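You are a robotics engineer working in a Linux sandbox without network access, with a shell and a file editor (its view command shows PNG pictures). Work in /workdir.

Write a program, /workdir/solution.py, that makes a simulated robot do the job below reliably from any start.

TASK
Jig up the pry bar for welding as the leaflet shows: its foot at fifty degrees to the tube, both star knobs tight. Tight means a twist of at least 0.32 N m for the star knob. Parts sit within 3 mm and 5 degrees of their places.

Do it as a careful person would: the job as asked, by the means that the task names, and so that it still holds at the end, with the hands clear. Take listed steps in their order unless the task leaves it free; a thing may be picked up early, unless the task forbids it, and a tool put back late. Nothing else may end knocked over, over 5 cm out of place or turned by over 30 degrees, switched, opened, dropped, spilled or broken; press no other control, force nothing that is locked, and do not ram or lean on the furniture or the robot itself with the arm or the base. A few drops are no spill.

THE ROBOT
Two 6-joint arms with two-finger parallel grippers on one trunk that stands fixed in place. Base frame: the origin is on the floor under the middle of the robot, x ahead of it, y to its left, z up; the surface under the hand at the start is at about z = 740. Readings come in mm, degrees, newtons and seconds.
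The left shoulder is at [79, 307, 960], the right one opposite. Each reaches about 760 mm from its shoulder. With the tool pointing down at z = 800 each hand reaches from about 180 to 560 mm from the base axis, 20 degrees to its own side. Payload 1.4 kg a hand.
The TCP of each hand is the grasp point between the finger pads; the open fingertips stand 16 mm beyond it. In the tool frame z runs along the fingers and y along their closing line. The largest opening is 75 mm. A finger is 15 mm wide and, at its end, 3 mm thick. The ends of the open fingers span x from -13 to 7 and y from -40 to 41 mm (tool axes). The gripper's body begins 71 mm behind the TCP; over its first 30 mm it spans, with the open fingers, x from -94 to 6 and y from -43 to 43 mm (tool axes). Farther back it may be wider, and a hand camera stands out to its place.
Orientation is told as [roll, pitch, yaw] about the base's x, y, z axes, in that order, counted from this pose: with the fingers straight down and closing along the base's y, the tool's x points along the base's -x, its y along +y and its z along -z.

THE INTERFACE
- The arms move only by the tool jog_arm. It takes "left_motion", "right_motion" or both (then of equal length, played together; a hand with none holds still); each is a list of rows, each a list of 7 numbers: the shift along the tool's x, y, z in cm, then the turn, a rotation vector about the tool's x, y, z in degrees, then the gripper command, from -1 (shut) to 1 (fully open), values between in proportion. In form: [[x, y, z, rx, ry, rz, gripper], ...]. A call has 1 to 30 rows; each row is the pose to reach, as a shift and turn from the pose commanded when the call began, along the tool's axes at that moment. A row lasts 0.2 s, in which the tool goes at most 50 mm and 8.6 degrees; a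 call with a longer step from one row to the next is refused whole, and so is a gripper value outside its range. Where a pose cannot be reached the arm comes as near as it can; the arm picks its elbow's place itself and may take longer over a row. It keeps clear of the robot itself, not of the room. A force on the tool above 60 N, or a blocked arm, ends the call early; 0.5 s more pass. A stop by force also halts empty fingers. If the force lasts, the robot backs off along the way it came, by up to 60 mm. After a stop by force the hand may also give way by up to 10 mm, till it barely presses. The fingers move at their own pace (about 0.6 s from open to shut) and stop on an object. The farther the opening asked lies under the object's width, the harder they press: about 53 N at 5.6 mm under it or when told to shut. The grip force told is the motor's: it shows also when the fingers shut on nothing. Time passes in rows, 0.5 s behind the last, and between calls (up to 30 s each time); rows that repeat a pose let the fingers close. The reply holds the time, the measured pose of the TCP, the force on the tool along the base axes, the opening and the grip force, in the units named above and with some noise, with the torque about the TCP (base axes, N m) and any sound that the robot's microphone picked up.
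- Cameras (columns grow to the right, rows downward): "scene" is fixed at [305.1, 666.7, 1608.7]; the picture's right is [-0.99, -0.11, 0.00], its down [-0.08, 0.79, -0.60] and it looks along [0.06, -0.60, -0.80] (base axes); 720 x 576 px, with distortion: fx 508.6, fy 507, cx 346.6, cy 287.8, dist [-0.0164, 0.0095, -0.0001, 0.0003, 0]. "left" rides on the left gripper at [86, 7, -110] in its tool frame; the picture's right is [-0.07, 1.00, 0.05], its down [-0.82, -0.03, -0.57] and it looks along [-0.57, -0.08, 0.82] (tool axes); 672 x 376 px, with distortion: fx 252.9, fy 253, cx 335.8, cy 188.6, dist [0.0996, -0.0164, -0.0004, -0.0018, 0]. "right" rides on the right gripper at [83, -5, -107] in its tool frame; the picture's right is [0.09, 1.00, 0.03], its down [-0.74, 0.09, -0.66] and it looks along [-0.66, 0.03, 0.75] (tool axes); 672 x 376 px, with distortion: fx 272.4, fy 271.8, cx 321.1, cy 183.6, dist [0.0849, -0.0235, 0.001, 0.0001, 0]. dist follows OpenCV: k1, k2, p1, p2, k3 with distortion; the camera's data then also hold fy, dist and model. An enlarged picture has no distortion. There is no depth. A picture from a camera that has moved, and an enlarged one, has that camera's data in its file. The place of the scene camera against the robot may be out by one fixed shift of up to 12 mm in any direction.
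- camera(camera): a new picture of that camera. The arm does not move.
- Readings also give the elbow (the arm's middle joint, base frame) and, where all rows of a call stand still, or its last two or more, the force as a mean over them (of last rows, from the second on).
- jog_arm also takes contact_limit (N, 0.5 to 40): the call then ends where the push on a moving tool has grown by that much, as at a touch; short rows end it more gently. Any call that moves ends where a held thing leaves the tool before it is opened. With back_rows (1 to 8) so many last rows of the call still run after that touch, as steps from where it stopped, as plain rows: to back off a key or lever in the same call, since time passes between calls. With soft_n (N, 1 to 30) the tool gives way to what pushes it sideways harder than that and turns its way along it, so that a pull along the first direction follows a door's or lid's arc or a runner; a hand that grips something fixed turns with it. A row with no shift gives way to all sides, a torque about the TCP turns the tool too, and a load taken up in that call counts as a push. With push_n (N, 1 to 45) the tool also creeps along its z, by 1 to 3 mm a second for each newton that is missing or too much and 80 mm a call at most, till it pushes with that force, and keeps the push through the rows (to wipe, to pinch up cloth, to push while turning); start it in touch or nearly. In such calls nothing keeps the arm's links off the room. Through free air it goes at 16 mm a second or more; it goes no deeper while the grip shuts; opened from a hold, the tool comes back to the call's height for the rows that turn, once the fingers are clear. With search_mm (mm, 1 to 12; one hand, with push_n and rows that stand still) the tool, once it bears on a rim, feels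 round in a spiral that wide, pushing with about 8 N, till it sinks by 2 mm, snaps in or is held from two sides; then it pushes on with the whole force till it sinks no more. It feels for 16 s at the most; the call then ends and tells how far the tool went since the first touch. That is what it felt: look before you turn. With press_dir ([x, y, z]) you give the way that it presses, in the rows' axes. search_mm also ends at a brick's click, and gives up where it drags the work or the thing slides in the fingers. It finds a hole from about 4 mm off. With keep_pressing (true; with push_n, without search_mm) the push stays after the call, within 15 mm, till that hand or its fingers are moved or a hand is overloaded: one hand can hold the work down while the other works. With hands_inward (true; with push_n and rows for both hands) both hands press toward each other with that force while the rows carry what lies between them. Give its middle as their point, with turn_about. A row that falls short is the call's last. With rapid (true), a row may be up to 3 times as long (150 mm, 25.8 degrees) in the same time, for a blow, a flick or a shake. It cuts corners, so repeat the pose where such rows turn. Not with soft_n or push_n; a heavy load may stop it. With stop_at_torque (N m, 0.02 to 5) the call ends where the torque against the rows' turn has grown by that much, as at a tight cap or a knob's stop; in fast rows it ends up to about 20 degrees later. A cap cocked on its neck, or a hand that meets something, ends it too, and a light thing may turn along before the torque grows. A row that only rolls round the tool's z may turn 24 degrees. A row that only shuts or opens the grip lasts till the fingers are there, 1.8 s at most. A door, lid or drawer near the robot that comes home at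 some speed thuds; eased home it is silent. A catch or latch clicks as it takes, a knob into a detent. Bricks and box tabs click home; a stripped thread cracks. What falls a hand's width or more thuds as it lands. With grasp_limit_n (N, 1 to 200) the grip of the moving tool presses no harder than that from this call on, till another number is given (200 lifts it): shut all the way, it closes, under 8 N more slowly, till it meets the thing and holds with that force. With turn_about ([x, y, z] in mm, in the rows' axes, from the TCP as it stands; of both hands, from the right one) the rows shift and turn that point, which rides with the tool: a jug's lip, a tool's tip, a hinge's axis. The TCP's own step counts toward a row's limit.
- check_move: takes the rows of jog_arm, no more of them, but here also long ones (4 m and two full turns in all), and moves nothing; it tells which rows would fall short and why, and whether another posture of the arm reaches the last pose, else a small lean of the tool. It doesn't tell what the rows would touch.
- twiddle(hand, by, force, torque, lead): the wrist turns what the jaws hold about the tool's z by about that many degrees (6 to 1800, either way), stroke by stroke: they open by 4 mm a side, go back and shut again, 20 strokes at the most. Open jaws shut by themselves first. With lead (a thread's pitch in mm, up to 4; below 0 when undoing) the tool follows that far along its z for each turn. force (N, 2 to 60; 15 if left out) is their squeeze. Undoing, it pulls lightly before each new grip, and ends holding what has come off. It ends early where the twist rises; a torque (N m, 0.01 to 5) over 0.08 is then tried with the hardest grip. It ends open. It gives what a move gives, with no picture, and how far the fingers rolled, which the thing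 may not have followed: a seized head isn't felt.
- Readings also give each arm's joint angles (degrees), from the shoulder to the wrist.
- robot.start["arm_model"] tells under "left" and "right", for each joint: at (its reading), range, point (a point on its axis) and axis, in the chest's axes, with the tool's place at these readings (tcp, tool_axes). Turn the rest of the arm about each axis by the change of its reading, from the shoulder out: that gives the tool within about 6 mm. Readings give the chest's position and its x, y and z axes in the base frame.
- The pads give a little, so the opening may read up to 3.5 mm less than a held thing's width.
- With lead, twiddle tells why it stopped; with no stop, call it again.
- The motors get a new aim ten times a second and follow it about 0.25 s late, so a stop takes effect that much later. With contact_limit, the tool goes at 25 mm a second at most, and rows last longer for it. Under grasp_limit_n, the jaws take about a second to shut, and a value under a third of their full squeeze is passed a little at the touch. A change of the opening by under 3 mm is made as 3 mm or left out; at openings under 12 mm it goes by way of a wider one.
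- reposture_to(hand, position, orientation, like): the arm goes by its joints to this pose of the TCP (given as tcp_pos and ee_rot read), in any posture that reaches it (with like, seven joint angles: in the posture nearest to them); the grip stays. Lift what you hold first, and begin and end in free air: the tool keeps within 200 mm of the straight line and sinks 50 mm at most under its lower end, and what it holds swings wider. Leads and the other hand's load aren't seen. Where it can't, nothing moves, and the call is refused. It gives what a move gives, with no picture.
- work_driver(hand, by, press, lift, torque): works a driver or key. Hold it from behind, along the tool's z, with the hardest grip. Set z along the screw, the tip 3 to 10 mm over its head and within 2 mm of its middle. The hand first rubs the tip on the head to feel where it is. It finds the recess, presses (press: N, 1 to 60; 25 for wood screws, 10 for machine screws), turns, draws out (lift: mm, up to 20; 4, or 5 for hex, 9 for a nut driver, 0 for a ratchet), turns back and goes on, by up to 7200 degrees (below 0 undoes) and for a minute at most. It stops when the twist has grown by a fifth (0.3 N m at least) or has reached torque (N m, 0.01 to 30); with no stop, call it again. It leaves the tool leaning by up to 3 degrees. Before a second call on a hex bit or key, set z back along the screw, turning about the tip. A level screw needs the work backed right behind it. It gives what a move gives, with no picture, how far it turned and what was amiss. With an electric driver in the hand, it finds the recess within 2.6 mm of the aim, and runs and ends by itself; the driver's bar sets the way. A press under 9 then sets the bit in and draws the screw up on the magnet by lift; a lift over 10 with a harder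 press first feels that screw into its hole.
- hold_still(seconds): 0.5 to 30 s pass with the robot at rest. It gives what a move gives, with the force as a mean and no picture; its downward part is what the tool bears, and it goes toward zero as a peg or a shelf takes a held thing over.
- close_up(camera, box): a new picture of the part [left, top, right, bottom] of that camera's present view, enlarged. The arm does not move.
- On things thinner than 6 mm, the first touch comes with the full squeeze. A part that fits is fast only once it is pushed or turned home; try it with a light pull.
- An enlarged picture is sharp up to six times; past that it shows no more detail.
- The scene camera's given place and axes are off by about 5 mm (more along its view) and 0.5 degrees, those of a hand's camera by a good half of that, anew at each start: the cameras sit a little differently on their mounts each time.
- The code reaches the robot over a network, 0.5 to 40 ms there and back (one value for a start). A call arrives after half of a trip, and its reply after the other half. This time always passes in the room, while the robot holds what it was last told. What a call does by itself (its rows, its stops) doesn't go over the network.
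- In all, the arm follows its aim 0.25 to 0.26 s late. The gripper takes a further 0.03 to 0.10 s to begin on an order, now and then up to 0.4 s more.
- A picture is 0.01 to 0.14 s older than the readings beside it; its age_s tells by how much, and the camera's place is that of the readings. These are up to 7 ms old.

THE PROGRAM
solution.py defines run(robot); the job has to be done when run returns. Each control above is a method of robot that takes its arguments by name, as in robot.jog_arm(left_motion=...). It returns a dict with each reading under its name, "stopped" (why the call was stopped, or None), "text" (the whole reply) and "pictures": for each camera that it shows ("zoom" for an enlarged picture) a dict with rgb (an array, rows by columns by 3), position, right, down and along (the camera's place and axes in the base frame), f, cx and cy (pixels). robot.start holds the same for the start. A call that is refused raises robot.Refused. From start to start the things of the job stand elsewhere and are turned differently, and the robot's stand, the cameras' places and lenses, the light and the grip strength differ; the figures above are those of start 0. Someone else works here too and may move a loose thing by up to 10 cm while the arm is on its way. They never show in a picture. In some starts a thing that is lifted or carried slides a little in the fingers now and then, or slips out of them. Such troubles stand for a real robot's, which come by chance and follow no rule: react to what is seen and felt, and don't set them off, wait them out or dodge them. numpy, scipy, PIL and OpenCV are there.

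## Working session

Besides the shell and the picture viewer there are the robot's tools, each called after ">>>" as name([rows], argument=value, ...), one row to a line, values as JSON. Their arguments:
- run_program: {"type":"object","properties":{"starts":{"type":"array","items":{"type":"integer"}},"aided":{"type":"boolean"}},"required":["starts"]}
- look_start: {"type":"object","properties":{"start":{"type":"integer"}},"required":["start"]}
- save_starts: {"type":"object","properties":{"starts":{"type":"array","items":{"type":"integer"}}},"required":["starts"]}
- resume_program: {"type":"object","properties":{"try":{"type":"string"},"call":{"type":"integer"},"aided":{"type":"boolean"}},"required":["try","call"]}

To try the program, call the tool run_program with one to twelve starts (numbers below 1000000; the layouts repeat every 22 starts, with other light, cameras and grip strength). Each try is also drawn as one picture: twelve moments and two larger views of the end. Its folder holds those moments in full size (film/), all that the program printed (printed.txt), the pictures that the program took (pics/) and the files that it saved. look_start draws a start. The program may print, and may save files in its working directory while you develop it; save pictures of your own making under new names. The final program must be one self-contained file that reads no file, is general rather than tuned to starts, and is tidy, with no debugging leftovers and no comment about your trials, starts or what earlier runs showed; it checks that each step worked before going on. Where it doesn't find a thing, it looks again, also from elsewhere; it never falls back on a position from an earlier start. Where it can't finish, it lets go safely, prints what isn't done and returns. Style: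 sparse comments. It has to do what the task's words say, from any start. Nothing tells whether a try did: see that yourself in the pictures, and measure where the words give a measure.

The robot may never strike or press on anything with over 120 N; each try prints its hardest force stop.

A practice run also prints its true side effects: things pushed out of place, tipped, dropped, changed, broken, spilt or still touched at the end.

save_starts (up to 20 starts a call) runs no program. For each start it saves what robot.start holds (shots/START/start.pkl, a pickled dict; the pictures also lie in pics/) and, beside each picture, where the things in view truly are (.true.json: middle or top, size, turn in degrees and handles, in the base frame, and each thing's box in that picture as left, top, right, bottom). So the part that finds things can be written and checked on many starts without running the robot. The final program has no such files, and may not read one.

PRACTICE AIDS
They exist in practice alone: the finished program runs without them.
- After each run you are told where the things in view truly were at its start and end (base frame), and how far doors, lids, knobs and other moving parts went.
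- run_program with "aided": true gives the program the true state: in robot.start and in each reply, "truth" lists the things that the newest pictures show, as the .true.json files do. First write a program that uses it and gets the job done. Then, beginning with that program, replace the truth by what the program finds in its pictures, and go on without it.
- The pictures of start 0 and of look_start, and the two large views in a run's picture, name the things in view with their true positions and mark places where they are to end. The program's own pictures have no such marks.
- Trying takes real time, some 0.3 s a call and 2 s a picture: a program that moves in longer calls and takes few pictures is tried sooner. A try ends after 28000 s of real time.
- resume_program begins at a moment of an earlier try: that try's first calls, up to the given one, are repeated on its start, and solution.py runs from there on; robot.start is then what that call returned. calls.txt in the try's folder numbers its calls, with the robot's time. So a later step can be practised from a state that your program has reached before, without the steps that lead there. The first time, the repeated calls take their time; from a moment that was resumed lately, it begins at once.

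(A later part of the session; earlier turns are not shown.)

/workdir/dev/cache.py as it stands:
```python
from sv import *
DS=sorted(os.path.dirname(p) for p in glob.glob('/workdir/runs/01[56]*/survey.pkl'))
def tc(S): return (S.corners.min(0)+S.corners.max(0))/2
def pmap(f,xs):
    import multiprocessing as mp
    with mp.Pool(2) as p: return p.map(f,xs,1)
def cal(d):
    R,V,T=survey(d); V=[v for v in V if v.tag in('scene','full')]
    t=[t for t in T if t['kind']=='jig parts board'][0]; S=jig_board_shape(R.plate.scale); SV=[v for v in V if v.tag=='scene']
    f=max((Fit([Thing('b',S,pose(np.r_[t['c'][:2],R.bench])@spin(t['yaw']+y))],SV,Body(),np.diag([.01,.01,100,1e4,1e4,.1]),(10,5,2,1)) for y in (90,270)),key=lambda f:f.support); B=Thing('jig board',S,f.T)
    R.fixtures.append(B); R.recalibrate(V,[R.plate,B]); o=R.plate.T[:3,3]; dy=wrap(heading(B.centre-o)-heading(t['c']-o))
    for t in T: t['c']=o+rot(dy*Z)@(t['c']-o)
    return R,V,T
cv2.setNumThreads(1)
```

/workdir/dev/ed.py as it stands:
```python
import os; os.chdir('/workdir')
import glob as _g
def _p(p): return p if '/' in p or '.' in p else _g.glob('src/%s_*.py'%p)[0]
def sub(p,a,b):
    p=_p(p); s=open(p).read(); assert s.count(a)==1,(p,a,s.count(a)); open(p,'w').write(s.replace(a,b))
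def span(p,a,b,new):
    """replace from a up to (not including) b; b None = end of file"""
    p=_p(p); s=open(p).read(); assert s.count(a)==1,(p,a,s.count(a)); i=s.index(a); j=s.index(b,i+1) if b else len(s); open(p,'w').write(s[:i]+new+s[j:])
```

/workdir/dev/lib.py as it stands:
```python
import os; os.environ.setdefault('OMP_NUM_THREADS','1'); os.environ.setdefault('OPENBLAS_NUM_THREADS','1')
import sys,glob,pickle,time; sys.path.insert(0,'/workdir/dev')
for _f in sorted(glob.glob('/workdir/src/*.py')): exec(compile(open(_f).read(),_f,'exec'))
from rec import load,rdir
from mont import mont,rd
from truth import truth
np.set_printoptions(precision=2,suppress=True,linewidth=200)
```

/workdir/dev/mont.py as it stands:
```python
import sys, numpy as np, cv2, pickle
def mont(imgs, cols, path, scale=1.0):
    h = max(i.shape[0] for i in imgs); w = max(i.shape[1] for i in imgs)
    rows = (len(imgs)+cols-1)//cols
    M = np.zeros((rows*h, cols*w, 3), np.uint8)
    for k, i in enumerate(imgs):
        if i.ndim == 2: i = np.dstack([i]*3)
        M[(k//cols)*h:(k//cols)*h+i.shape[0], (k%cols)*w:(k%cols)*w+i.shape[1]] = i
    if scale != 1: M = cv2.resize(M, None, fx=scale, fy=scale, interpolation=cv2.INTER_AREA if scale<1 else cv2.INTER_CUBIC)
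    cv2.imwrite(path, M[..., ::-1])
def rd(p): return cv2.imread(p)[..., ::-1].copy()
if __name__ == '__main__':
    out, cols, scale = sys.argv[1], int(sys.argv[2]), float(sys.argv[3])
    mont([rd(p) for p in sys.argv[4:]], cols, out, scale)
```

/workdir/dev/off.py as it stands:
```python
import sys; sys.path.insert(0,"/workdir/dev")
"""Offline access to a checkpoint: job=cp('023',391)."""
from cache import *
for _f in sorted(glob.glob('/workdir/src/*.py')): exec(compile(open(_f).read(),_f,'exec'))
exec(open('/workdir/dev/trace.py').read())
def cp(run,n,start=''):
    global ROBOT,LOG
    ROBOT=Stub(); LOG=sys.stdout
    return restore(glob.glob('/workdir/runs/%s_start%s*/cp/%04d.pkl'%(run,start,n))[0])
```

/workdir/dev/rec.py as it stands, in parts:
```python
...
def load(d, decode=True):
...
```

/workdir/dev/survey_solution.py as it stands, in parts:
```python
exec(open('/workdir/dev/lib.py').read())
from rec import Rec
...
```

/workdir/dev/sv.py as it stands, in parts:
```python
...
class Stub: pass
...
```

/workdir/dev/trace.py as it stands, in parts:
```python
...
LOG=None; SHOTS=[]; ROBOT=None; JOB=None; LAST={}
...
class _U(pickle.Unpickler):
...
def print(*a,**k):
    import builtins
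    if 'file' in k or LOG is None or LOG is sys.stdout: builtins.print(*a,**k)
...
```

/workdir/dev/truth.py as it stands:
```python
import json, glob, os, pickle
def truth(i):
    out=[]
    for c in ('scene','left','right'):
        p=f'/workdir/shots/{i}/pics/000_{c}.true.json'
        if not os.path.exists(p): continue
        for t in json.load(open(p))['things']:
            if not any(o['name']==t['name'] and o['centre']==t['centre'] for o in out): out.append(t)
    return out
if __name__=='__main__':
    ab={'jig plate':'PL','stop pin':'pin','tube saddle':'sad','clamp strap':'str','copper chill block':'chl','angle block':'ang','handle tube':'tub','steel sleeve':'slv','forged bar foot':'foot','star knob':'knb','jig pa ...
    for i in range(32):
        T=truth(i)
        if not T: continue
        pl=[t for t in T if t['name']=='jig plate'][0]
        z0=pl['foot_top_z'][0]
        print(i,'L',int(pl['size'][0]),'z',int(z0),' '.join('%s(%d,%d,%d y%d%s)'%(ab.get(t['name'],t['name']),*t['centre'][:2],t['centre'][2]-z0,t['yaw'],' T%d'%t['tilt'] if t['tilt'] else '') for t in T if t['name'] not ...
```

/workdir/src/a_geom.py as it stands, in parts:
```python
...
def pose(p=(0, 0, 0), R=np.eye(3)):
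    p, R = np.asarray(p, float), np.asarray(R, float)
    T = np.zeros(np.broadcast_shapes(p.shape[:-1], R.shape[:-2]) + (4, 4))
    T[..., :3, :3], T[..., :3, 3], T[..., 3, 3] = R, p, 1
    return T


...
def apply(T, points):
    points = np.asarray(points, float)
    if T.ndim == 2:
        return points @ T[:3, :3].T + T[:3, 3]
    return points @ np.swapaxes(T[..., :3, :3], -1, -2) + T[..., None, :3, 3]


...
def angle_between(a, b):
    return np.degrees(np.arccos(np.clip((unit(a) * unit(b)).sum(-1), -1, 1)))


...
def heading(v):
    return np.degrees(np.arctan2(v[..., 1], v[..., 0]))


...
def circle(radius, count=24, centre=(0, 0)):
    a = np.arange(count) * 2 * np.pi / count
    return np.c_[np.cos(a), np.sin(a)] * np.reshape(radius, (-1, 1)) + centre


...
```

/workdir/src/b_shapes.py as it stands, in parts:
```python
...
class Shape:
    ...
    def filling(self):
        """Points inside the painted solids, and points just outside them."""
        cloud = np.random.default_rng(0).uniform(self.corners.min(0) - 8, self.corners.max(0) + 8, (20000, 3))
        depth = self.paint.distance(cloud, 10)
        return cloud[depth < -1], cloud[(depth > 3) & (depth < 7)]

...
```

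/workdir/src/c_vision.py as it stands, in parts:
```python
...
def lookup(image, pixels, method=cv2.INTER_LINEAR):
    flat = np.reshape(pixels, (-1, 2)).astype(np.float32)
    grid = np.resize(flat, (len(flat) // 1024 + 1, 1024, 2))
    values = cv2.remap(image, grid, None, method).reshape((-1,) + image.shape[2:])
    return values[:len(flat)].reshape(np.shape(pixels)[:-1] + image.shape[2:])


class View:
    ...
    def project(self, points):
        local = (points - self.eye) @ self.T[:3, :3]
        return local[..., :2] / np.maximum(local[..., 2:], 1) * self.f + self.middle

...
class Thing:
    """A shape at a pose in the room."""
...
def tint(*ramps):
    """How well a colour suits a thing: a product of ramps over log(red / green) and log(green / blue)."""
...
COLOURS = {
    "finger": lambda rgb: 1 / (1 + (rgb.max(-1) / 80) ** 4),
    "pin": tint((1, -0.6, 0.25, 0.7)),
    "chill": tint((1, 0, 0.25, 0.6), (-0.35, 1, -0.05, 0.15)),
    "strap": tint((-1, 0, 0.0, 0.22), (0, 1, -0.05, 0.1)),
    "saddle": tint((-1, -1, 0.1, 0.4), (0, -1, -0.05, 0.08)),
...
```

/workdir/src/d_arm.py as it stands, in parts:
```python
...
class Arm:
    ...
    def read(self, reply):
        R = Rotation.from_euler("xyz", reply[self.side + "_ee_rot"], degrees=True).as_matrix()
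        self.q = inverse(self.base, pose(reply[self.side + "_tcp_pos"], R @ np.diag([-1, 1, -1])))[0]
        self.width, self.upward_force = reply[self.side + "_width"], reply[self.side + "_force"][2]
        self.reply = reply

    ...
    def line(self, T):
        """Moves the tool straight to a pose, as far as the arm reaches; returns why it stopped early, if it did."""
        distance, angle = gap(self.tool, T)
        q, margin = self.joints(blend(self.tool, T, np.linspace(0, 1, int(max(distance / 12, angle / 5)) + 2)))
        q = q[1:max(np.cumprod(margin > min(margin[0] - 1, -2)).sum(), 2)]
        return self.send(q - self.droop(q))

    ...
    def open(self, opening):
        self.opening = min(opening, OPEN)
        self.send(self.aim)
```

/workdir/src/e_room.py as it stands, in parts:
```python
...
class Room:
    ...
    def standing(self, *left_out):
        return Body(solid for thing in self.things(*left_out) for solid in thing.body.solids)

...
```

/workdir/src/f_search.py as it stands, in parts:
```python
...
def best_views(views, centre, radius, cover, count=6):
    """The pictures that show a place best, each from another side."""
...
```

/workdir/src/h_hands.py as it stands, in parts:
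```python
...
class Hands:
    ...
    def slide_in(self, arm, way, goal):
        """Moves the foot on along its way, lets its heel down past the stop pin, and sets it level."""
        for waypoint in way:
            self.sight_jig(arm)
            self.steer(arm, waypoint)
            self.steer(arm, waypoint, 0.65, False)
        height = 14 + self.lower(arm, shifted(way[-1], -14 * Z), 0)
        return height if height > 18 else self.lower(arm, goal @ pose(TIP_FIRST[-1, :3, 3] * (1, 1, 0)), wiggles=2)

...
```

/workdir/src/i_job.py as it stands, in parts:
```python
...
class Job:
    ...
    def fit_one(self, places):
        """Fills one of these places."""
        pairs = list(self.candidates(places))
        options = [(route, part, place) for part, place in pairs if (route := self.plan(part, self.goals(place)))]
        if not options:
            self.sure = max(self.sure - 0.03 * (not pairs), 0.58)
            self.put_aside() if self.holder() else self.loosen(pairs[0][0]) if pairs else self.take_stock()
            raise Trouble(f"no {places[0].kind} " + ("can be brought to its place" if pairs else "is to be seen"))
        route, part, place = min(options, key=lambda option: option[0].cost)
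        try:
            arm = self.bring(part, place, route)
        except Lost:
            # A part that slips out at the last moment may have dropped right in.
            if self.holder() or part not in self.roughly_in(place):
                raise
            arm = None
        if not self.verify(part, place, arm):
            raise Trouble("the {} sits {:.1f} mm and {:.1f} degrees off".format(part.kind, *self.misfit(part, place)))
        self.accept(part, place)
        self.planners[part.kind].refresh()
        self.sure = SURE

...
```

```bash
cd /workdir; cat src/f_search.py; ls -la runs/049_start126 runs/049_start129 runs/049_start126/cp
```

```text
# ------------------------------------------------------------ finding things

MERIT, SUPPORT = operator.attrgetter("merit"), operator.attrgetter("support")


def best_views(views, centre, radius, cover, count=6):
    """The pictures that show a place best, each from another side."""
    spots = centre + at_height(np.vstack([circle(radius, 6), circle(radius / 2, 6)]))
    ranked, chosen = [], []
    for view in views:
        inside, ray = view.inside(view.project(spots), 6), view.eye - centre
        if inside.any():
            seen = inside & ~(cover + view.robot_body).hides(spots + 25 * unit(ray), view.eye)
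            ranked.append((seen.mean() * min(view.f / norm(ray), 1.6) * min(unit(ray)[2] / 0.6, 1) ** 2, view, inside))
    for quality, view, inside in sorted(ranked, key=lambda row: -row[0]):
        shown = np.any([inside & False] + [other for earlier, other in chosen if norm(earlier.eye - view.eye) < 3], 0)
        if quality > 0.2 and (inside & ~shown).mean() > 0.2:
            chosen.append((view, inside))
    return [view for view, _ in chosen[:count]]


def plausible(shape, floor, known, centre):
    """A penalty for poses that sink into something or hang in the air."""
    near = known.between(centre, centre + Z, shape.radius + 60)
    probes = shape.skin[distinct(shape.skin, 30, shape.radius / 2.5)]

    def penalty(poses):
        points = apply(poses, probes)
        lowest = np.minimum(points[..., 2] - floor, near.distance(points, 20)).min(1)
        return 0.02 * np.maximum(-lowest - 3, 0) + 0.005 * np.clip(lowest - 5, 0, 15)

    return penalty


def resting_poses(room, shape, spot, leeway, count):
    """Random poses near a spot, most of them lying flat on whatever is there."""
    rng = room.rng
    rests, tilts = (np.array(column) for column in zip(*shape.rests))
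    R = rests[rng.choice(len(rests), count, p=tilts / tilts.sum()), :3, :3]
    R[::4], R[1::4] = rot(rng.normal(0, 300, (len(R[::4]), 3))), np.eye(3)
    R[::3] = rot(rng.normal(0, 10, (len(R[::3]), 3))) @ R[::3]
    R = rot(rng.uniform(0, 360, (count, 1)) * Z) @ R
    poses = pose(spot + rng.normal(0, leeway, (count, 3)) - R @ shape.centre, R)
    lowest = (poses[:, 2, :3] @ shape.corners.T).min(1) + poses[:, 2, 3]
    poses[1::2, 2, 3] += room.top_at(spot) - lowest[1::2]
    return poses


def match(room, kind, shape, poses, views, known):
    """The best fit of a thing that can be reached from some rough poses; its merit tells how sure it is."""
    centres = apply(poses, [shape.centre])[:, 0]
    spot, turn = centres.mean(0), min(300 / shape.radius, 10)
    leeway = 15 + np.percentile(norm(centres - spot), 90)
    gallery = Gallery(kind, shape, spot, best_views(views, spot, shape.radius, known), known, leeway)
    penalty = plausible(shape, room.bench, known, spot)
    stages = [(70, 25, 3.5, 1.3 * turn), (35, 30, 2.5, turn), (16, 40, 1.6, 0.7 * turn), (8, 50, 1, 0.4 * turn),
              (3, 60, 0.6, 0.25 * turn)]
    poses, scores = climb(lambda tried: gallery.score(tried) - penalty(tried), poses, stages, room.rng, shape)
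    things = [Thing(kind, shape, T) for T in poses]
    for thing, score in zip(things, scores):
        if score > max(0.12, 0.85 * scores[0]):
            near = best_views(views, thing.centre, shape.radius, known)
            fit = Fit([thing], near, known, slack=1.0)
            thing.T = fit.T
            inner = apply(fit.T, shape.filling[0][:100])
            sunk = ((known.distance(inner) < -2) | (inner[:, 2] < room.bench - 6)).mean()
            support = fit.found.sum() / (fit.expected.sum() + 0.6 * shape.aspects[3].mean())
            thing.merit = support + 0.4 * min(score, 0.5) - 2 * sunk - max(0.3 - thing.paint_share(near, known), 0)
            if fit.found[[bool(view.arm) for view in near]].sum() < 0.2 * shape.aspects[3].mean():
                # Seen from one side only, a painted outline looks like the part itself.
                thing.merit *= 0.72
    return max(things, key=MERIT)


KIT = {"block": 1, "strap": 2, "saddle": 2, "pin": 3, "tube": 1, "knob": 2, "chill": 1, "foot": 1, "sleeve": 1}


class Search:
    """Looks for things in some pictures of a part of the bench."""

    def __init__(self, room, views, area=AREA):
        self.room, self.views = room, views
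        low, high = at_height(area[0], room.bench - 4), at_height(area[1], room.bench + 104)
        self.evidence = Evidence(views, low, high, room.leaflet.body)
        for thing in room.things(room.leaflet):
            self.evidence.explain(thing)

    def within(self, reach, height=-9.0):
        """A test for spots that lie over or near the things known so far."""
        known, bench = self.room.standing(self.room.leaflet), self.room.bench

        def test(spots):
            near = known.distance(at_height(spots[:, :2], bench + 10), reach + 1) < reach
            return near & (np.minimum(known.distance(spots, 15), spots[:, 2] - bench) > height) if height > 0 else near

        return test

    def proposals(self, kind, shape, reach):
        """Sets of rough poses: at blobs of the thing's colour, at dark holes, and along level edges."""
        room, evidence, wanted = self.room, self.evidence, self.within(reach)
        if kind in COLOURS:
            for spot in evidence.blobs(COLOURS[kind], shape.radius, wanted, 10):
                yield resting_poses(room, shape, spot, 3 + shape.radius / 7, int(4 * shape.radius ** 2))
        if shape.mouths:
            for spot in evidence.blobs(hollow, 14, self.within(reach, 10), 20):
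                R = rot(room.rng.normal(0, 6, (2000, 3))) @ rot(room.rng.uniform(0, 360, (2000, 1)) * Z)
                yield pose(spot + room.rng.normal(0, (1.5, 1.5, 4), (2000, 3)) - R @ shape.mouths[1], R)
        rests = [T for T, tilt in shape.rests if tilt > 12] + [np.eye(4)]
        flips = turned(np.eye(4), np.array([0 * X, 180 * X, 180 * Y, 180 * Z]), shape.centre)
        for T in evidence.level_poses(shape, rests, room.bench + np.r_[-4, 45], wanted, 12, room.rng):
            yield T @ flips
        if kind not in COLOURS:
            for spot in evidence.blobs(dusky, min(shape.radius, 50), self.within(reach, 10), 8):
                yield resting_poses(room, shape, spot, 3 + shape.radius / 7, 15000)

    def part(self, kind, reach, sure):
        """The likeliest further part of a kind, no farther than the reach from the things known."""
        room, shape = self.room, self.room.shapes[kind]
        best, known = Thing(kind, shape, room.plate.T), room.standing()
        for poses in self.proposals(kind, shape, reach):
            thing = match(room, kind, shape, poses, self.views, known)
            if 0.45 < thing.merit < 0.85:
                again = match(room, kind, shape, resting_poses(room, shape, thing.centre, 7, 6000), self.views, known)
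                thing = max(thing, again, key=MERIT)
            best = max(best, thing, key=MERIT)
            if best.merit > sure:
                break
        return best

    def board(self, shapes, sure):
        """Finds a board, of one of these shapes, that lies flat on the bench."""
        room, known = self.room, self.room.standing()
        for _ in range(3):
            found = []
            for shape in shapes:
                heights = room.bench + np.r_[-6, 6]
                seeds = self.evidence.level_poses(shape, [np.eye(4)], heights, self.within(400), 4, room.rng)
                for T, turn in itertools.product(seeds, (0, 180)):
                    board = Thing("board", shape, pose(at_height(T[:2, 3], room.bench)) @ spin(heading(T[:3, 0]) + turn))
                    views = best_views(self.views, board.centre, 120, known)
                    fit = Fit([board], views, known, FLAT, (10, 5, 2), [3.0 * bool(view.arm) for view in views])
                    board.T, board.merit = fit.T, fit.found.sum() / (fit.expected.sum() + 1000)
                    found += [board] * int(board.merit > sure)
            if found:
                return self.accept(max(found, key=MERIT), room.fixtures)
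        return None

    def accept(self, thing, among):
        among.append(thing)
        self.evidence.explain(thing)
        return thing

    def parts(self, sure):
        """Adds the missing parts that it is sure of; returns the best guesses for the others."""
        guesses = []
        for reach in (150, 400):
            guesses = []
            for kind in missing_kinds(self.room):
                if not any(guess.kind == kind for guess in guesses):
                    thing = self.part(kind, reach, sure)
                    self.accept(thing, self.room.parts) if thing.merit > sure else guesses.append(thing)
        return guesses


def missing_kinds(room):
    return [kind for kind, count in KIT.items() for _ in range(count - sum(part.kind == kind for part in room.parts))]
runs/049_start126:
total 132564
drwxr-xr-x   6 agent agent      4096 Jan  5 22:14 .
drwxr-xr-x 175 agent agent      4096 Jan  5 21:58 ..
-rw-r--r--   1 agent agent     11126 Jan  1  1970 calls.txt
drwxr-xr-x   2 agent agent      4096 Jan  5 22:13 cp
drwxr-xr-x   2 agent agent      4096 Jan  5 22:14 film
-rw-r--r--   1 agent agent   1558890 Jan  1  1970 film.png
-rw-r--r--   1 agent agent      4040 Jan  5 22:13 log.txt
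-rw-r--r--   1 agent agent   2723213 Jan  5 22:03 looks.pkl
drwxr-xr-x   2 agent agent      4096 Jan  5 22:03 o
drwxr-xr-x   2 agent agent     20480 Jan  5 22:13 pics
-rw-r--r--   1 agent agent         0 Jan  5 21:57 printed.txt
-rw-r--r--   1 agent agent 131394415 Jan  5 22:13 rec.pkl
-rw-r--r--   1 agent agent       200 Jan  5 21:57 solution.py

runs/049_start126/cp:
total 157340
drwxr-xr-x 2 agent agent     4096 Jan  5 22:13 .
drwxr-xr-x 6 agent agent     4096 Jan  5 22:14 ..
-rw-r--r-- 1 agent agent 14631053 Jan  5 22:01 0113.pkl
-rw-r--r-- 1 agent agent 14631208 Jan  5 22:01 0128.pkl
-rw-r--r-- 1 agent agent 14631254 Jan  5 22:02 0153.pkl
-rw-r--r-- 1 agent agent 14631409 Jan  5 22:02 0168.pkl
-rw-r--r-- 1 agent agent 14631450 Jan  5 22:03 0196.pkl
-rw-r--r-- 1 agent agent 14632989 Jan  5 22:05 0256.pkl
-rw-r--r-- 1 agent agent 14640947 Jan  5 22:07 0314.pkl
-rw-r--r-- 1 agent agent 14648842 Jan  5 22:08 0372.pkl
-rw-r--r-- 1 agent agent 14656179 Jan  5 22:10 0431.pkl
-rw-r--r-- 1 agent agent 14663521 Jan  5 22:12 0491.pkl
-rw-r--r-- 1 agent agent 14677371 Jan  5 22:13 0550.pkl

runs/049_start129:
total 13020
drwxr-xr-x   4 agent agent     4096 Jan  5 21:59 .
drwxr-xr-x 175 agent agent     4096 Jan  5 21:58 ..
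-rw-r--r--   1 agent agent     1216 Jan  1  1970 calls.txt
drwxr-xr-x   2 agent agent     4096 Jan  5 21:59 film
-rw-r--r--   1 agent agent  1401438 Jan  1  1970 film.png
-rw-r--r--   1 agent agent     1548 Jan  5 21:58 log.txt
drwxr-xr-x   2 agent agent     4096 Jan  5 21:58 pics
-rw-r--r--   1 agent agent        0 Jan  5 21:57 printed.txt
-rw-r--r--   1 agent agent 11898824 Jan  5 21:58 rec.pkl
-rw-r--r--   1 agent agent      200 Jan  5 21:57 solution.py
```

```bash
cd /workdir/dev; cat > /tmp/q1.py <<'E'
exec(open('/workdir/dev/off.py').read())
np.set_printoptions(precision=1,suppress=True,linewidth=170)
job=cp('049',550,'126'); R=job.room
print(R.bench, R.plate.scale)
for p in R.parts+R.fixtures: print(p.kind,p.centre,'%.2f'%getattr(p,'merit',0), round(angle_between(p.T[:3,2],Z)), round(heading(p.T[:3,0])))
o,O,M=job.tie; print('true chill',O+M@(np.array([420,-130,759])-o),'saddle',O+M@(np.array([402,-208,766])-o),'pin',O+M@(np.array([352,-125,762])-o), 'board',O+M@(np.array([455,-266,766])-o))
E
python /tmp/q1.py; cat replay.py; cat ../runs/049_start129/log.txt | cut -c1-200 | head -5
```

```text
740.0013674333305 0.9999483987422444
block [ 482.6 -324.6  770.1] 0.88 0 -13
strap [ 522.3 -214.3  779.4] 0.83 0 -13
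strap [ 458.5 -199.3  779.9] 0.82 0 -13
saddle [503.  212.  780.4] 0.84 0 77
saddle [483.  124.3 780.4] 0.80 0 77
pin [ 287.1 -260.   768.2] 0.86 1 -68
pin [ 274.5 -327.1  768.9] 0.88 1 175
pin [ 338.6 -130.6  768.3] 0.85 1 68
tube [599.7 489.9 775.5] 0.85 0 160
knob [674.4 339.1 768.5] 0.80 1 7
knob [600.4 371.1 770.4] 0.85 1 -136
foot [470.8 394.3 776.2] 0.91 0 60
sleeve [643.1 429.6 767.1] 0.74 1 124
plate [522.   79.5 753.3] 0.00 0 -103
leaflet [790.2  92.1 875.8] 0.00 0 -14
board [ 441.9 -272.5  749. ] 0.70 0 77
board [600.8 416.  746.2] 0.44 0 -11
true chill [ 406.9 -135.1  759. ] saddle [ 388.9 -213.3  766.1] pin [ 338.7 -130.1  762.1] board [ 442.  -271.4  766.1]
"""replay.py RUN_startX: redoes the first survey of a recorded run offline and lists all matches"""
exec(open('/workdir/dev/off.py').read())
from rec import Replay, End
np.set_printoptions(precision=1,suppress=True,linewidth=200)
os.makedirs('/tmp/rp',exist_ok=True); os.chdir('/tmp/rp')
r=trace(Replay('/workdir/runs/'+sys.argv[1],strict=False)); LOG=sys.stdout
_m=match
def match(room,kind,shape,poses,views,known):
    t=_m(room,kind,shape,poses,views,known)
    if t.merit>0.5 and kind!='leaflet':
        near=best_views(views,t.centre,shape.radius,known); f=Fit([t],near,known,slack=1.0)
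        print(kind,t.centre.round(),'%.2f'%t.merit,''.join(v.arm.side[0] if v.arm else 's' for v in near),f.found.round(),f.expected.round(),round(shape.aspects[3].mean()))
    return t
_s=Search.parts
def parts(s,sure):
    checkpoint(); _P(open('/tmp/views_%s_%d.pkl'%(sys.argv[1],ROBOT.n),'wb')).dump((s.room,s.views)); return _s(s,sure)
Search.parts=parts
try: job=Job(r); job.get_ready()
except End as e: print(e)
  54  112    > l left hand out of reach, approached as far as the arm can: row 16 (row 16: the arm would meet the robot's body;
  56  114    > l left hand out of reach, approached as far as the arm can: row 2 (row 2: the arm would meet the robot's body; s
  58  115    > l left hand out of reach, approached as far as the arm can: row 1 (row 1: the arm would meet the robot's body; s
  60  117    > l left hand out of reach, approached as far as the arm can: row 2 (row 2: the arm would meet the robot's body; s
  62  118    > l left hand out of reach, approached as far as the arm can: row 2 (row 2: the arm would meet the robot's body; s
```

```bash
cd /workdir/dev; sed -n '/^def coppery/,/^class Evidence/p;' ../src/c_vision.py | head -5; grep -n "paint_share" -A16 ../src/b_shapes.py ../src/c_vision.py | cut -d- -f3- | head -30; sed -n 232,268p ../src/c_vision.py; grep -n "^class View" -A32 ../src/c_vision.py | cut -d- -f2-; (timeout 400 python replay.py 049_start126 2>&1 | grep -a "chill\|diverg" | head -24)
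```

```text
../src/c_vision.py:116:    def paint_share(self, views, cover):
        """How much of what the pictures show in the thing's place has its colour."""
        if self.kind not in COLOURS:
            return 1.0
        points, shares = apply(self.T, self.shape.filling[0][:60]), [0.0]
        for view in views:
            pixels = view.project(points)
            seen = view.inside(pixels) & ~(cover + view.robot_body).hides(points, view.eye)
            shares += list(COLOURS[self.kind](lookup(view.rgb, pixels))[seen])
        return np.mean(shares)

    def sight(self, view, T, cover, reach):
        shape = self.shape
        i, outward = shape.visible(apply(inv(T), view.eye))
        points = apply(T, shape.points[i] - outward * EDGE_BLEED * (self.kind != "finger"))
        tangents = shape.tangents[i] @ T[:3, :3].T
        lengths = shape.lengths[i] * norm(np.cross(tangents, unit(points - view.eye)))
    """How much darker each pixel is than its surroundings, in each of these windows at least."""
    light = np.log(functools.reduce(np.maximum, cv2.split(image)) + np.float32(10))
    return np.min([cv2.morphologyEx(light, cv2.MORPH_BLACKHAT, np.uint8(window)) for window in windows], 0)


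def hollow(image):
    return np.clip(2 * darkness(image, np.ones((1, 25)), np.ones((25, 1)), np.eye(19), np.eye(19)[::-1]) - 0.6, 0, 1)


def dusky(image):
    return np.clip(4 * darkness(image, np.ones((45, 45))) - 0.4, 0, 1)


def blackish(rgb):
    top = np.maximum(np.maximum(rgb[..., 0], rgb[..., 1]), rgb[..., 2])
    return tint((1, 1, 0.5, 0.25), (1, 1, -0.4, -0.2), (1, 0, -0.25, -0.12))(rgb) / (1 + (top / 150) ** 6)


COLOURS = {
    "finger": lambda rgb: 1 / (1 + (rgb.max(-1) / 80) ** 4),
    "pin": tint((1, -0.6, 0.25, 0.7)),
    "chill": tint((1, 0, 0.25, 0.6), (-0.35, 1, -0.05, 0.15)),
    "strap": tint((-1, 0, 0.0, 0.22), (0, 1, -0.05, 0.1)),
    "saddle": tint((-1, -1, 0.1, 0.4), (0, -1, -0.05, 0.08)),
    "block": tint((-0.7, 1, 0.35, 0.85)),
    "knob": blackish,
}


def edge_pixels(image, mask=1):
    """The pixels on edges, the weakest first, with the slope across each and its strength."""
    dx, dy = (cv2.Sobel(np.log(image + 25), -1, *order) * 1000 for order in ((1, 0), (0, 1)))
    rows, columns = np.nonzero(cv2.Canny(np.int16(dx), np.int16(dy), 90, 160, L2gradient=True) * mask)
    slopes = np.stack([dx[rows, columns], dy[rows, columns]], -1)
    slopes = slopes[np.arange(len(rows)), norm(slopes).argmax(1)]
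    order = np.argsort(norm(slopes))
    return np.c_[columns, rows][order], slopes[order], (norm(slopes) / np.hypot(norm(slopes), 300))[order]
20:class View:
    """An undistorted picture, the pose of its camera, and the robot's body at that moment."""

    def __init__(self, picture, T, robot_body, arm=None):
        self.rgb, self.T, self.robot_body = picture["rgb"], T, robot_body
        self.arm, self.q = arm, arm and arm.q
        self.f, self.middle = picture["f"], np.array([picture["cx"], picture["cy"]]) - 0.5
        self.size = np.array(self.rgb.shape[1::-1])

    @property
    def eye(self):
        return self.T[:3, 3]

    @property
    def matrix(self):
        return np.array([(self.f, 0, self.middle[0]), (0, self.f, self.middle[1]), Z]) @ inv(self.T)[:3]

    def project(self, points):
        local = (points - self.eye) @ self.T[:3, :3]
        return local[..., :2] / np.maximum(local[..., 2:], 1) * self.f + self.middle

    def ground(self, pixels, height):
        rays = at_height((pixels - self.middle) / self.f, 1) @ self.T[:3, :3].T
        return self.eye + rays * (height - self.eye[2]) / np.minimum(rays[..., 2:], -1e-3)

    def inside(self, pixels, margin=2):
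        return ((pixels >= margin) & (pixels < self.size - 1 - margin)).all(-1)

    def smooth(self, sigma):
        return cv2.GaussianBlur(self.rgb.astype(np.float32), (0, 0), sigma)

    def edges(self, points, tangents, reach, widths=None, colour=None, outward=None, tinted=None):
        """What the picture offers near model edges: the way across each, offsets along it in mm, and strengths."""
chill [ 407. -135.  764.] 0.55 slllrr [86. 99. 98. 82. 56. 32.] [104. 104. 100. 100.  74.  54.] 185
chill [ 407. -135.  764.] 0.56 slllrr [86. 99. 98. 81. 56. 32.] [104. 104. 100. 100.  74.  54.] 185
chill [ 407. -135.  764.] 0.57 slllrr [85. 99. 98. 82. 56. 32.] [104. 104. 100. 100.  74.  54.] 185
chill [ 407. -135.  764.] 0.56 slllrr [ 84. 100.  97.  81.  56.  30.] [104. 104. 100. 100.  74.  57.] 185
chill [ 407. -135.  764.] 0.55 slllrr [ 84. 100.  97.  81.  56.  30.] [104. 104. 100. 100.  74.  54.] 185
chill [ 407. -135.  764.] 0.58 slllrr [86. 99. 98. 82. 56. 32.] [104. 104. 100. 100.  74.  54.] 185
chill [ 407. -136.  763.] 0.58 slllrr [83. 82. 90. 95. 96. 93.] [104. 104. 105. 105. 105. 105.] 185
chill [ 407. -136.  763.] 0.58 slllrr [85. 82. 87. 93. 96. 93.] [104. 104. 105. 105. 105. 105.] 185
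chill [ 407. -136.  763.] 0.58 slllrr [85. 82. 85. 92. 97. 93.] [104. 104. 105. 105. 105. 105.] 185
chill [ 407. -136.  763.] 0.58 slllrr [84. 83. 86. 93. 97. 92.] [104. 104. 105. 105. 105. 105.] 185
chill [ 407. -136.  763.] 0.58 slllrr [83. 83. 89. 95. 96. 94.] [104. 104. 105. 105. 105. 105.] 185
chill [ 407. -136.  763.] 0.57 slllrr [84. 82. 87. 93. 96. 93.] [104. 104. 105. 105. 105. 105.] 185
chill [ 407. -136.  763.] 0.58 slllrr [84. 81. 89. 94. 96. 92.] [104. 104. 105. 105. 105. 105.] 185
chill [ 407. -136.  763.] 0.58 slllrr [85. 83. 88. 93. 96. 92.] [104. 104. 105. 105. 105. 105.] 185
 113  230 LOOKED [ 407. -135.  764.] 40 missing ['chill']
 113  230 STOCK boards 2 missing ['chill']
```

```bash
cd /workdir/dev; grep -n "^def tint" -A14 ../src/c_vision.py | cut -d- -f2-; grep -n "COLOURS" ../src/*.py | cut -c1-190; cat > /tmp/q2.py <<'E'
exec(open('/workdir/dev/off.py').read())
np.set_printoptions(precision=2,suppress=True,linewidth=170)
ROBOT=Stub(); LOG=sys.stdout
f=sorted(glob.glob('/tmp/views_049_start126_*.pkl'),key=lambda s:int(s.split('_')[-1][:-4]))[0]
room,views=_U(open(f,'rb')).load()
sh=room.shapes['chill']; t=Thing('chill',sh,pose(np.array([407,-135.5,763.5])-sh.centre)); ims=[]
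for v in best_views(views,t.centre,sh.radius,room.standing()):
    px=v.project(apply(t.T,sh.filling[0][:60])); c=lookup(v.rgb,px); print(v.arm and v.arm.side,np.median(c,0),COLOURS['chill'](c).mean().round(2), np.median(v.rgb.reshape(-1,3),0))
    x,y=px.mean(0).astype(int); im=cv2.getRectSubPix(v.rgb,(110,110),(int(x),int(y))); ims.append(cv2.resize(im,(200,200)))
cv2.imwrite('/tmp/m.png',np.hstack(ims)[...,::-1])
E
python /tmp/q2.py
```

```text
222:def tint(*ramps):
    """How well a colour suits a thing: a product of ramps over log(red / green) and log(green / blue)."""
    def share(rgb):
        red, green, blue = np.moveaxis(np.log(rgb + np.float32(10)), -1, 0)
        return np.prod([np.clip((a * (red - green) + b * (green - blue) - start) / (full - start), 0, 1)
                        for a, b, start, full in ramps], 0)
    return share


def darkness(image, *windows):
    """How much darker each pixel is than its surroundings, in each of these windows at least."""
    light = np.log(functools.reduce(np.maximum, cv2.split(image)) + np.float32(10))
    return np.min([cv2.morphologyEx(light, cv2.MORPH_BLACKHAT, np.uint8(window)) for window in windows], 0)


../src/c_vision.py:118:        if self.kind not in COLOURS:
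../src/c_vision.py:124:            shares += list(COLOURS[self.kind](lookup(view.rgb, pixels))[seen])
../src/c_vision.py:136:        offers = view.edges(points[seen], tangents[seen], reach, None, COLOURS.get(self.kind),
../src/c_vision.py:250:COLOURS = {
../src/c_vision.py:397:        self.shape, self.colour, self.sheets = shape, COLOURS.get(kind), []
../src/f_search.py:103:        if kind in COLOURS:
../src/f_search.py:104:            for spot in evidence.blobs(COLOURS[kind], shape.radius, wanted, 10):
../src/f_search.py:114:        if kind not in COLOURS:
None [254. 129. 117.] 0.0 [172. 137. 130.]
left [255. 151. 142.] 0.0 [147. 121. 115.]
left [255.  250.  238.5] 0.0 [158. 143. 132.]
left [225.  113.5 104. ] 0.0 [77. 70. 78.]
right [234. 123. 115.] 0.0 [131. 124. 118.]
right [75. 48. 50.] 0.0 [140. 121. 117.]
```

View /tmp/m.png

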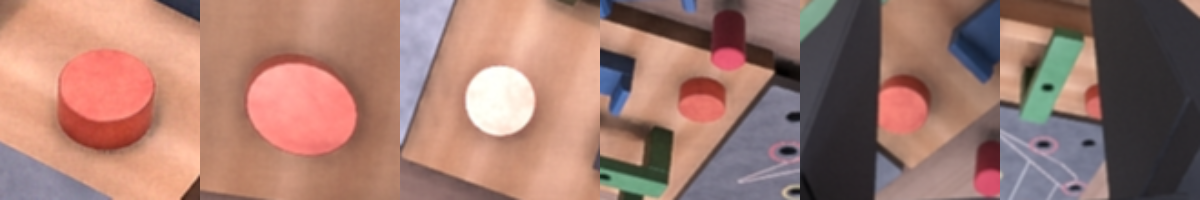

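>>> save_starts(starts=[50,51,52,53,55,56,57,58,59,60,61,62,64,65,67,68,69,70,71,126])

```text
shots/50: start.pkl, pics/000_scene.true.json, pics/000_right.true.json, pics/000_left.true.json
shots/51: start.pkl, pics/000_scene.true.json, pics/000_right.true.json, pics/000_left.true.json
shots/52: start.pkl, pics/000_scene.true.json, pics/000_right.true.json, pics/000_left.true.json
shots/53: start.pkl, pics/000_scene.true.json, pics/000_right.true.json, pics/000_left.true.json
shots/55: start.pkl, pics/000_scene.true.json, pics/000_right.true.json, pics/000_left.true.json
shots/56: start.pkl, pics/000_scene.true.json, pics/000_right.true.json, pics/000_left.true.json
shots/57: start.pkl, pics/000_scene.true.json, pics/000_right.true.json, pics/000_left.true.json
shots/58: start.pkl, pics/000_scene.true.json, pics/000_right.true.json, pics/000_left.true.json
shots/59: start.pkl, pics/000_scene.true.json, pics/000_right.true.json, pics/000_left.true.json
shots/60: start.pkl, pics/000_scene.true.json, pics/000_right.true.json, pics/000_left.true.json
shots/61: start.pkl, pics/000_scene.true.json, pics/000_right.true.json, pics/000_left.true.json
shots/62: start.pkl, pics/000_scene.true.json, pics/000_right.true.json, pics/000_left.true.json
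shots/64: start.pkl, pics/000_scene.true.json, pics/000_right.true.json, pics/000_left.true.json
shots/65: start.pkl, pics/000_scene.true.json, pics/000_right.true.json, pics/000_left.true.json
shots/67: start.pkl, pics/000_scene.true.json, pics/000_right.true.json, pics/000_left.true.json
shots/68: start.pkl, pics/000_scene.true.json, pics/000_right.true.json, pics/000_left.true.json
shots/69: start.pkl, pics/000_scene.true.json, pics/000_right.true.json, pics/000_left.true.json
shots/70: start.pkl, pics/000_scene.true.json, pics/000_right.true.json, pics/000_left.true.json
shots/71: start.pkl, pics/000_scene.true.json, pics/000_right.true.json, pics/000_left.true.json
shots/126: start.pkl, pics/000_scene.true.json, pics/000_right.true.json, pics/000_left.true.json
```

```bash
cd /workdir; ls shots/0 shots/0/pics; python -c "
import json;d=json.load(open('shots/0/pics/000_scene.true.json'));d=d if isinstance(d,list) else list(d.values())[0];print([t for t in d if 'chill' in t['name']])"; sed -n '/def edges/,/^class Thing/p' src/c_vision.py | head -48
```

```text
shots/0:
pics
start.pkl

shots/0/pics:
000_left.json
000_left.png
000_left.true.json
000_right.json
000_right.png
000_right.true.json
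000_scene.json
000_scene.png
000_scene.true.json
    def edges(self, points, tangents, reach, widths=None, colour=None, outward=None, tinted=None):
        """What the picture offers near model edges: the way across each, offsets along it in mm, and strengths."""
        pixels = self.project(points)
        across = unit(np.cross(tangents, points - self.eye))
        lengthwise = unit(self.project(points + 0.1 * tangents) - pixels)
        normal = lengthwise[:, ::-1] * (1, -1)
        gain = ((self.project(points + 0.1 * across) - pixels) * normal).sum(1) * 10
        normal, gain = normal * np.sign(gain)[:, None], np.maximum(np.abs(gain), 1e-3)
        span = max(reach * np.median(gain), 2.5)
        blur = max(0.7, span / 14) if widths is None else 0.7
        steps = np.arange(-span, span + 0.01, 0.7 * blur)
        low, high = np.clip([pixels.min(0) - span - 12, pixels.max(0) + span + 14], 0, self.size).astype(int)
        image = cv2.GaussianBlur(self.rgb[low[1]:high[1], low[0]:high[0]].astype(np.float32), (0, 0), blur)
        line = (pixels - low)[:, None] + steps[:, None] * normal[:, None]

        def slope(at, direction):
            return lookup(image, at + blur * direction[:, None]) - lookup(image, at - blur * direction[:, None])

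        if widths is None:
            response = norm(slope(line, normal))
            clean = np.maximum(response - 1.2 * norm(slope(line, lengthwise)), 0)
        else:
            half = (self.project(points + np.cross(Z, tangents) * widths[:, None] / 2) - pixels) * normal
            half = (np.maximum(np.abs(half.sum(1)), 1.2)[:, None] * normal)[:, None]
            rise, fall = slope(line - half, normal)[..., 0], -slope(line + half, normal)[..., 0]
            clean = response = 1.7 * np.sqrt(np.maximum(rise, 0) * np.maximum(fall, 0))
        before, peak, after = response[:, :-2], response[:, 1:-1], response[:, 2:]
        clean, line = clean[:, 1:-1], line[:, 1:-1]
        floor = 4 + 0.06 * lookup(image, line).mean(-1)
        strength = clean ** 2 / (clean ** 2 + floor ** 2) * (peak >= before) * (peak > after)
        strength *= self.inside(line + low, 3)
        strength *= 0.7 + 0.3 * clean / np.maximum(clean.max(1, keepdims=True), 1e-6)
        fraction = np.clip(0.5 * (before - after) / np.minimum(before - 2 * peak + after, -1e-6), -1, 1)
        if colour:
            side = np.sign((outward * across).sum(1))
            out = (side[:, None] * normal * (1 + 1.5 * blur))[:, None]
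            inner, outer = colour(lookup(image, line - out)), colour(lookup(image, line + out))
            suits = 0.2 + np.where(side[:, None], inner * (1 - 0.5 * outer), np.maximum(inner, outer))
            usual = np.percentile((suits * (strength > 0.3)).max(1)[tinted], 40) if tinted.any() else 0
            strength[tinted] *= np.minimum(suits[tinted] / max(usual, 0.2), 1)
        return across, (steps[1:-1] + 0.7 * blur * fraction) / gain[:, None], strength, 1 / gain


class Thing:
    def edges(self):
        volume = np.zeros((self.WAYS, *self.size[::-1]), np.float16)
        for view, mask in zip(self.views, self.unexplained):
            pixels, slopes, strength = edge_pixels(view.smooth(1.1), mask)Traceback (most recent call last):
  File "<string>", line 2, in <module>
    import json;d=json.load(open('shots/0/pics/000_scene.true.json'));d=d if isinstance(d,list) else list(d.values())[0];print([t for t in d if 'chill' in t['name']])
                                                                                                                                           ^
TypeError: 'float' object is not iterable
```

```bash
cd /workdir; python -c "
import json;d=json.load(open('shots/0/pics/000_scene.true.json'));print(d.keys());d=[v for v in d.values() if isinstance(v,list)][0];print([t for t in d if 'chill' in t['name']])"
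cat > dev/col.py <<'E'
exec(open('/workdir/dev/lib.py').read())
import json
NAMES={'stop pin':'pin','tube saddle':'saddle','clamp strap':'strap','copper chill block':'chill','angle block':'block','star knob':'knob','jig parts board':'board','steel sleeve':'sleeve'}
rows=collections.defaultdict(list)
for f in glob.glob('/workdir/shots/*/pics/000_*.true.json'):
    T=[v for v in json.load(open(f)).values() if isinstance(v,list)][0]; im=cv2.imread(f.replace('.true.json','.png'))[...,::-1].astype(np.float32)
    for t in T:
        k=NAMES.get(t['name']); b=[v for n,v in t.items() if 'box' in n]
        if not k or not b: continue
        l,u,r,d=b[0]
        if l<2 or u<2 or r>im.shape[1]-3 or d>im.shape[0]-3: continue
        m=0.3 if k in('chill','knob','board','sleeve') else 0.12
        c=im[int(u+m*(d-u)):int(d-m*(d-u))+1,int(l+m*(r-l)):int(r-m*(r-l))+1].reshape(-1,3)
        L=np.log(c+10); a,g=L[:,0]-L[:,1],L[:,1]-L[:,2]
        key={'pin':a,'saddle':-a-g,'strap':g-a,'block':g}.get(k)
        if key is not None: i=key>=np.percentile(key,70); c,a,g=c[i],a[i],g[i]
        rows[k].append((np.median(a),np.median(g),COLOURS[k](c).mean() if k in COLOURS else COLOURS['chill'](c).mean(),f.split('/')[3]+f.split('_')[-1][0]))
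W=np.full((700,900,3),255,np.uint8); P=lambda a,g:(int(330+a*330),int(470-g*330))
for v in np.arange(-1,1.8,.25): cv2.line(W,P(v,-1),P(v,2),(220,)*3); cv2.line(W,P(-1,v),P(2,v),(220,)*3); cv2.putText(W,'%g'%v,P(v,-.68),0,.4,0); cv2.putText(W,'%g'%v,P(-1,v),0,.4,0)
C=dict(pin=(0,0,220),saddle=(220,60,0),strap=(0,160,0),chill=(0,130,255),block=(0,200,200),knob=(0,0,0),board=(120,60,120),sleeve=(150,150,150))
for k,r in rows.items():
    for a,g,s,n in r: cv2.circle(W,P(a,g),4,C[k],-1 if s>0.3 else 1,cv2.LINE_AA)
    print(k,len(r),'low:',' '.join('%s:%.2f'%(n,s) for a,g,s,n in sorted(r,key=lambda x:x[2])[:10]) if k in COLOURS else np.percentile([x[2] for x in r],(50,80,95)))
cv2.imwrite('/tmp/m.png',W)
E
python dev/col.py
```

```text
dict_keys(['time_s', 'things'])
[{'name': 'copper chill block', 'centre': [510.0, -251.0, 758.0], 'size': [30.0, 30.0, 25.0], 'yaw': -118.0, 'tilt': 0, 'foot_top_z': [746.0, 771.0], 'box': [300, 190, 313, 203]}]
pin 295 low: 29r:0.02 67s:0.06 67r:0.07 30s:0.14 67s:0.17 56l:0.18 10s:0.22 29r:0.22 29r:0.23 30s:0.25
saddle 216 low: 67l:0.05 59r:0.09 13l:0.24 58r:0.34 20s:0.53 6s:0.55 20s:0.57 11s:0.64 12s:0.64 62r:0.66
strap 200 low: 59r:0.00 58r:0.00 25r:0.05 64r:0.14 55r:0.20 14r:0.27 9r:0.29 10s:0.44 10s:0.48 5r:0.50
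chill 88 low: 126s:0.00 12s:0.00 12l:0.01 16r:0.12 62r:0.13 24s:0.20 126r:0.21 61s:0.21 25r:0.22 20r:0.23
block 100 low: 57r:0.01 71r:0.03 25r:0.04 20s:0.08 10r:0.11 20r:0.14 15r:0.19 70r:0.19 20l:0.20 61s:0.28
sleeve 98 low: [0.   0.05 0.14]
knob 207 low: 30r:0.44 22l:0.50 22s:0.50 67s:0.50 30l:0.53 30l:0.53 30s:0.54 64l:0.55 6s:0.56 60s:0.56
board 37 low: [0.02 0.04 0.13]
```

View /tmp/m.png

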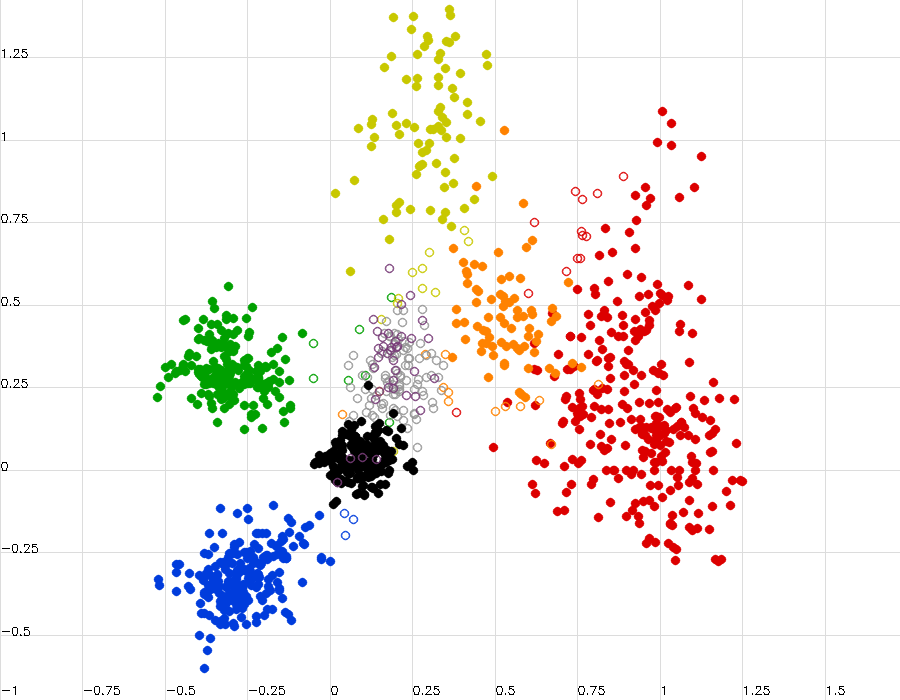

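```bash
cd /workdir; python - <<'E'
exec(open('/workdir/dev/ed.py').read())
sub('c','tint((1, -0.6, 0.25, 0.7))','tint((1, -0.35, 0.28, 0.68))')
sub('c','(-0.35, 1, -0.05, 0.15)','(-0.35, 1, -0.3, -0.05)')
sub('i','max(self.sure - 0.03 * (not pairs), 0.58)','max(self.sure - 0.04 * (not pairs), 0.5)')
E
python dev/col.py | grep "pin\|chill\|board"; grep -n "^TRUNK" -B1 -A4 src/b_shapes.py; grep -n "^LINKS" -A8 src/b_shapes.py; cd dev; cat > /tmp/q3.py <<'E'
exec(open('/workdir/dev/lib.py').read())
L=load('/workdir/runs/049_start129',False)
for i,x in enumerate(L):
    r=x[2]
    if i>=48 and isinstance(r,dict) and 'left_tcp_pos' in r and x[0]=='jog_arm':
        print(i,list(x[1])[0][0],len(list(x[1].values())[0]),r['left_tcp_pos'],r['left_ee_rot'],r['left_joint angles'])
        if i in(54,56): print([l for l in r['text'].split('\n') if 'reach' in l])
E
python /tmp/q3.py; grep -c "robot's body" ../runs/*/log.txt | grep -v ":0"
```

```text
pin 295 low: 56l:0.23 67s:0.29 67s:0.42 29r:0.45 56s:0.50 67r:0.51 68s:0.55 30s:0.58 67r:0.59 68s:0.60
chill 88 low: 12s:0.00 12l:0.01 16r:0.12 10s:0.27 16s:0.29 126r:0.32 20s:0.32 60r:0.35 30r:0.41 51s:0.47
board 37 low: [0.02 0.04 0.13]
320-         Body.of(box((-100, 32), (-35, 35), (20, 108)))]
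321:TRUNK = Body.of(box((-70, 165), (-422, 422), (815, 862)), rod((0, 0, 0), (0, 0, 820), 90),
322-                rod((-32, 0, 860), (-32, 0, 1560), 26), box((-90, 40), (-110, 110), (1540, 1680)))
323-
324-
325-def jaws(width):
317:LINKS = [Body.of(rod((0, 0, -100), (0, 0, 35), 48)),
318-         Body.of(box((-35, 35), (-45, 45), (-35, 299))),
319-         Body.of(box((-92, -28), (-35, 35), (-20, 277)), box((-92, 35), (-45, 45), (-35, 70))),
320-         Body.of(box((-100, 32), (-35, 35), (20, 108)))]
321-TRUNK = Body.of(box((-70, 165), (-422, 422), (815, 862)), rod((0, 0, 0), (0, 0, 820), 90),
322-                rod((-32, 0, 860), (-32, 0, 1560), 26), box((-90, 40), (-110, 110), (1540, 1680)))
323-
324-
325-def jaws(width):
49 r 9 [158.7, 554.1, 1101.7] [-76.9, -35.1, 158.6] [-76.3, -57.8, 0.0, 145.3, 13.2, 89.9, 54.1]
51 r 6 [158.6, 554.1, 1101.7] [-76.9, -35.1, 158.6] [-76.3, -57.8, 0.0, 145.3, 13.2, 89.9, 54.1]
53 r 23 [158.7, 554.1, 1101.7] [-76.9, -35.1, 158.6] [-76.3, -57.8, 0.0, 145.3, 13.2, 89.9, 54.1]
54 l 16 [-8.9, 378.3, 931.1] [-3.4, 3.2, 81.3] [-118.2, -25.7, 0.0, 136.2, 74.1, 89.2, -36.8]
["left hand out of reach, approached as far as the arm can: row 16 (row 16: the arm would meet the robot's body; short by 12.0 mm and 5.0 degrees)"]
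56 l 3 [-9.4, 377.1, 950.7] [-3.8, 3.5, 81.0] [-118.5, -25.8, 0.0, 131.9, 79.0, 89.1, -37.4]
["left hand out of reach, approached as far as the arm can: row 2 (row 2: the arm would meet the robot's body; short by 6.0 mm and 2.0 degrees)"]
58 l 2 [-9.3, 376.2, 950.1] [-4.0, 3.7, 81.1] [-118.7, -25.7, 0.0, 132.1, 79.0, 89.1, -37.5]
60 l 3 [-9.9, 376.5, 953.7] [-2.4, 2.1, 81.2] [-118.6, -28.0, 0.0, 132.0, 79.1, 89.3, -37.4]
62 l 4 [-10.3, 375.4, 956.8] [-0.7, 0.1, 81.4] [-118.8, -30.8, 0.0, 132.2, 79.1, 89.6, -37.3]
64 l 4 [-10.3, 375.4, 956.8] [-0.7, 0.1, 81.4] [-118.8, -30.8, 0.0, 132.2, 79.1, 89.6, -37.3]
66 l 3 [-10.3, 375.4, 956.8] [-0.7, 0.1, 81.4] [-118.8, -30.8, 0.0, 132.2, 79.1, 89.6, -37.3]
68 l 4 [-10.3, 375.4, 956.8] [-0.7, 0.1, 81.4] [-118.8, -30.8, 0.0, 132.2, 79.1, 89.6, -37.3]
../runs/021_start56/log.txt:4
../runs/046_start110/log.txt:2
../runs/049_start129/log.txt:8
```

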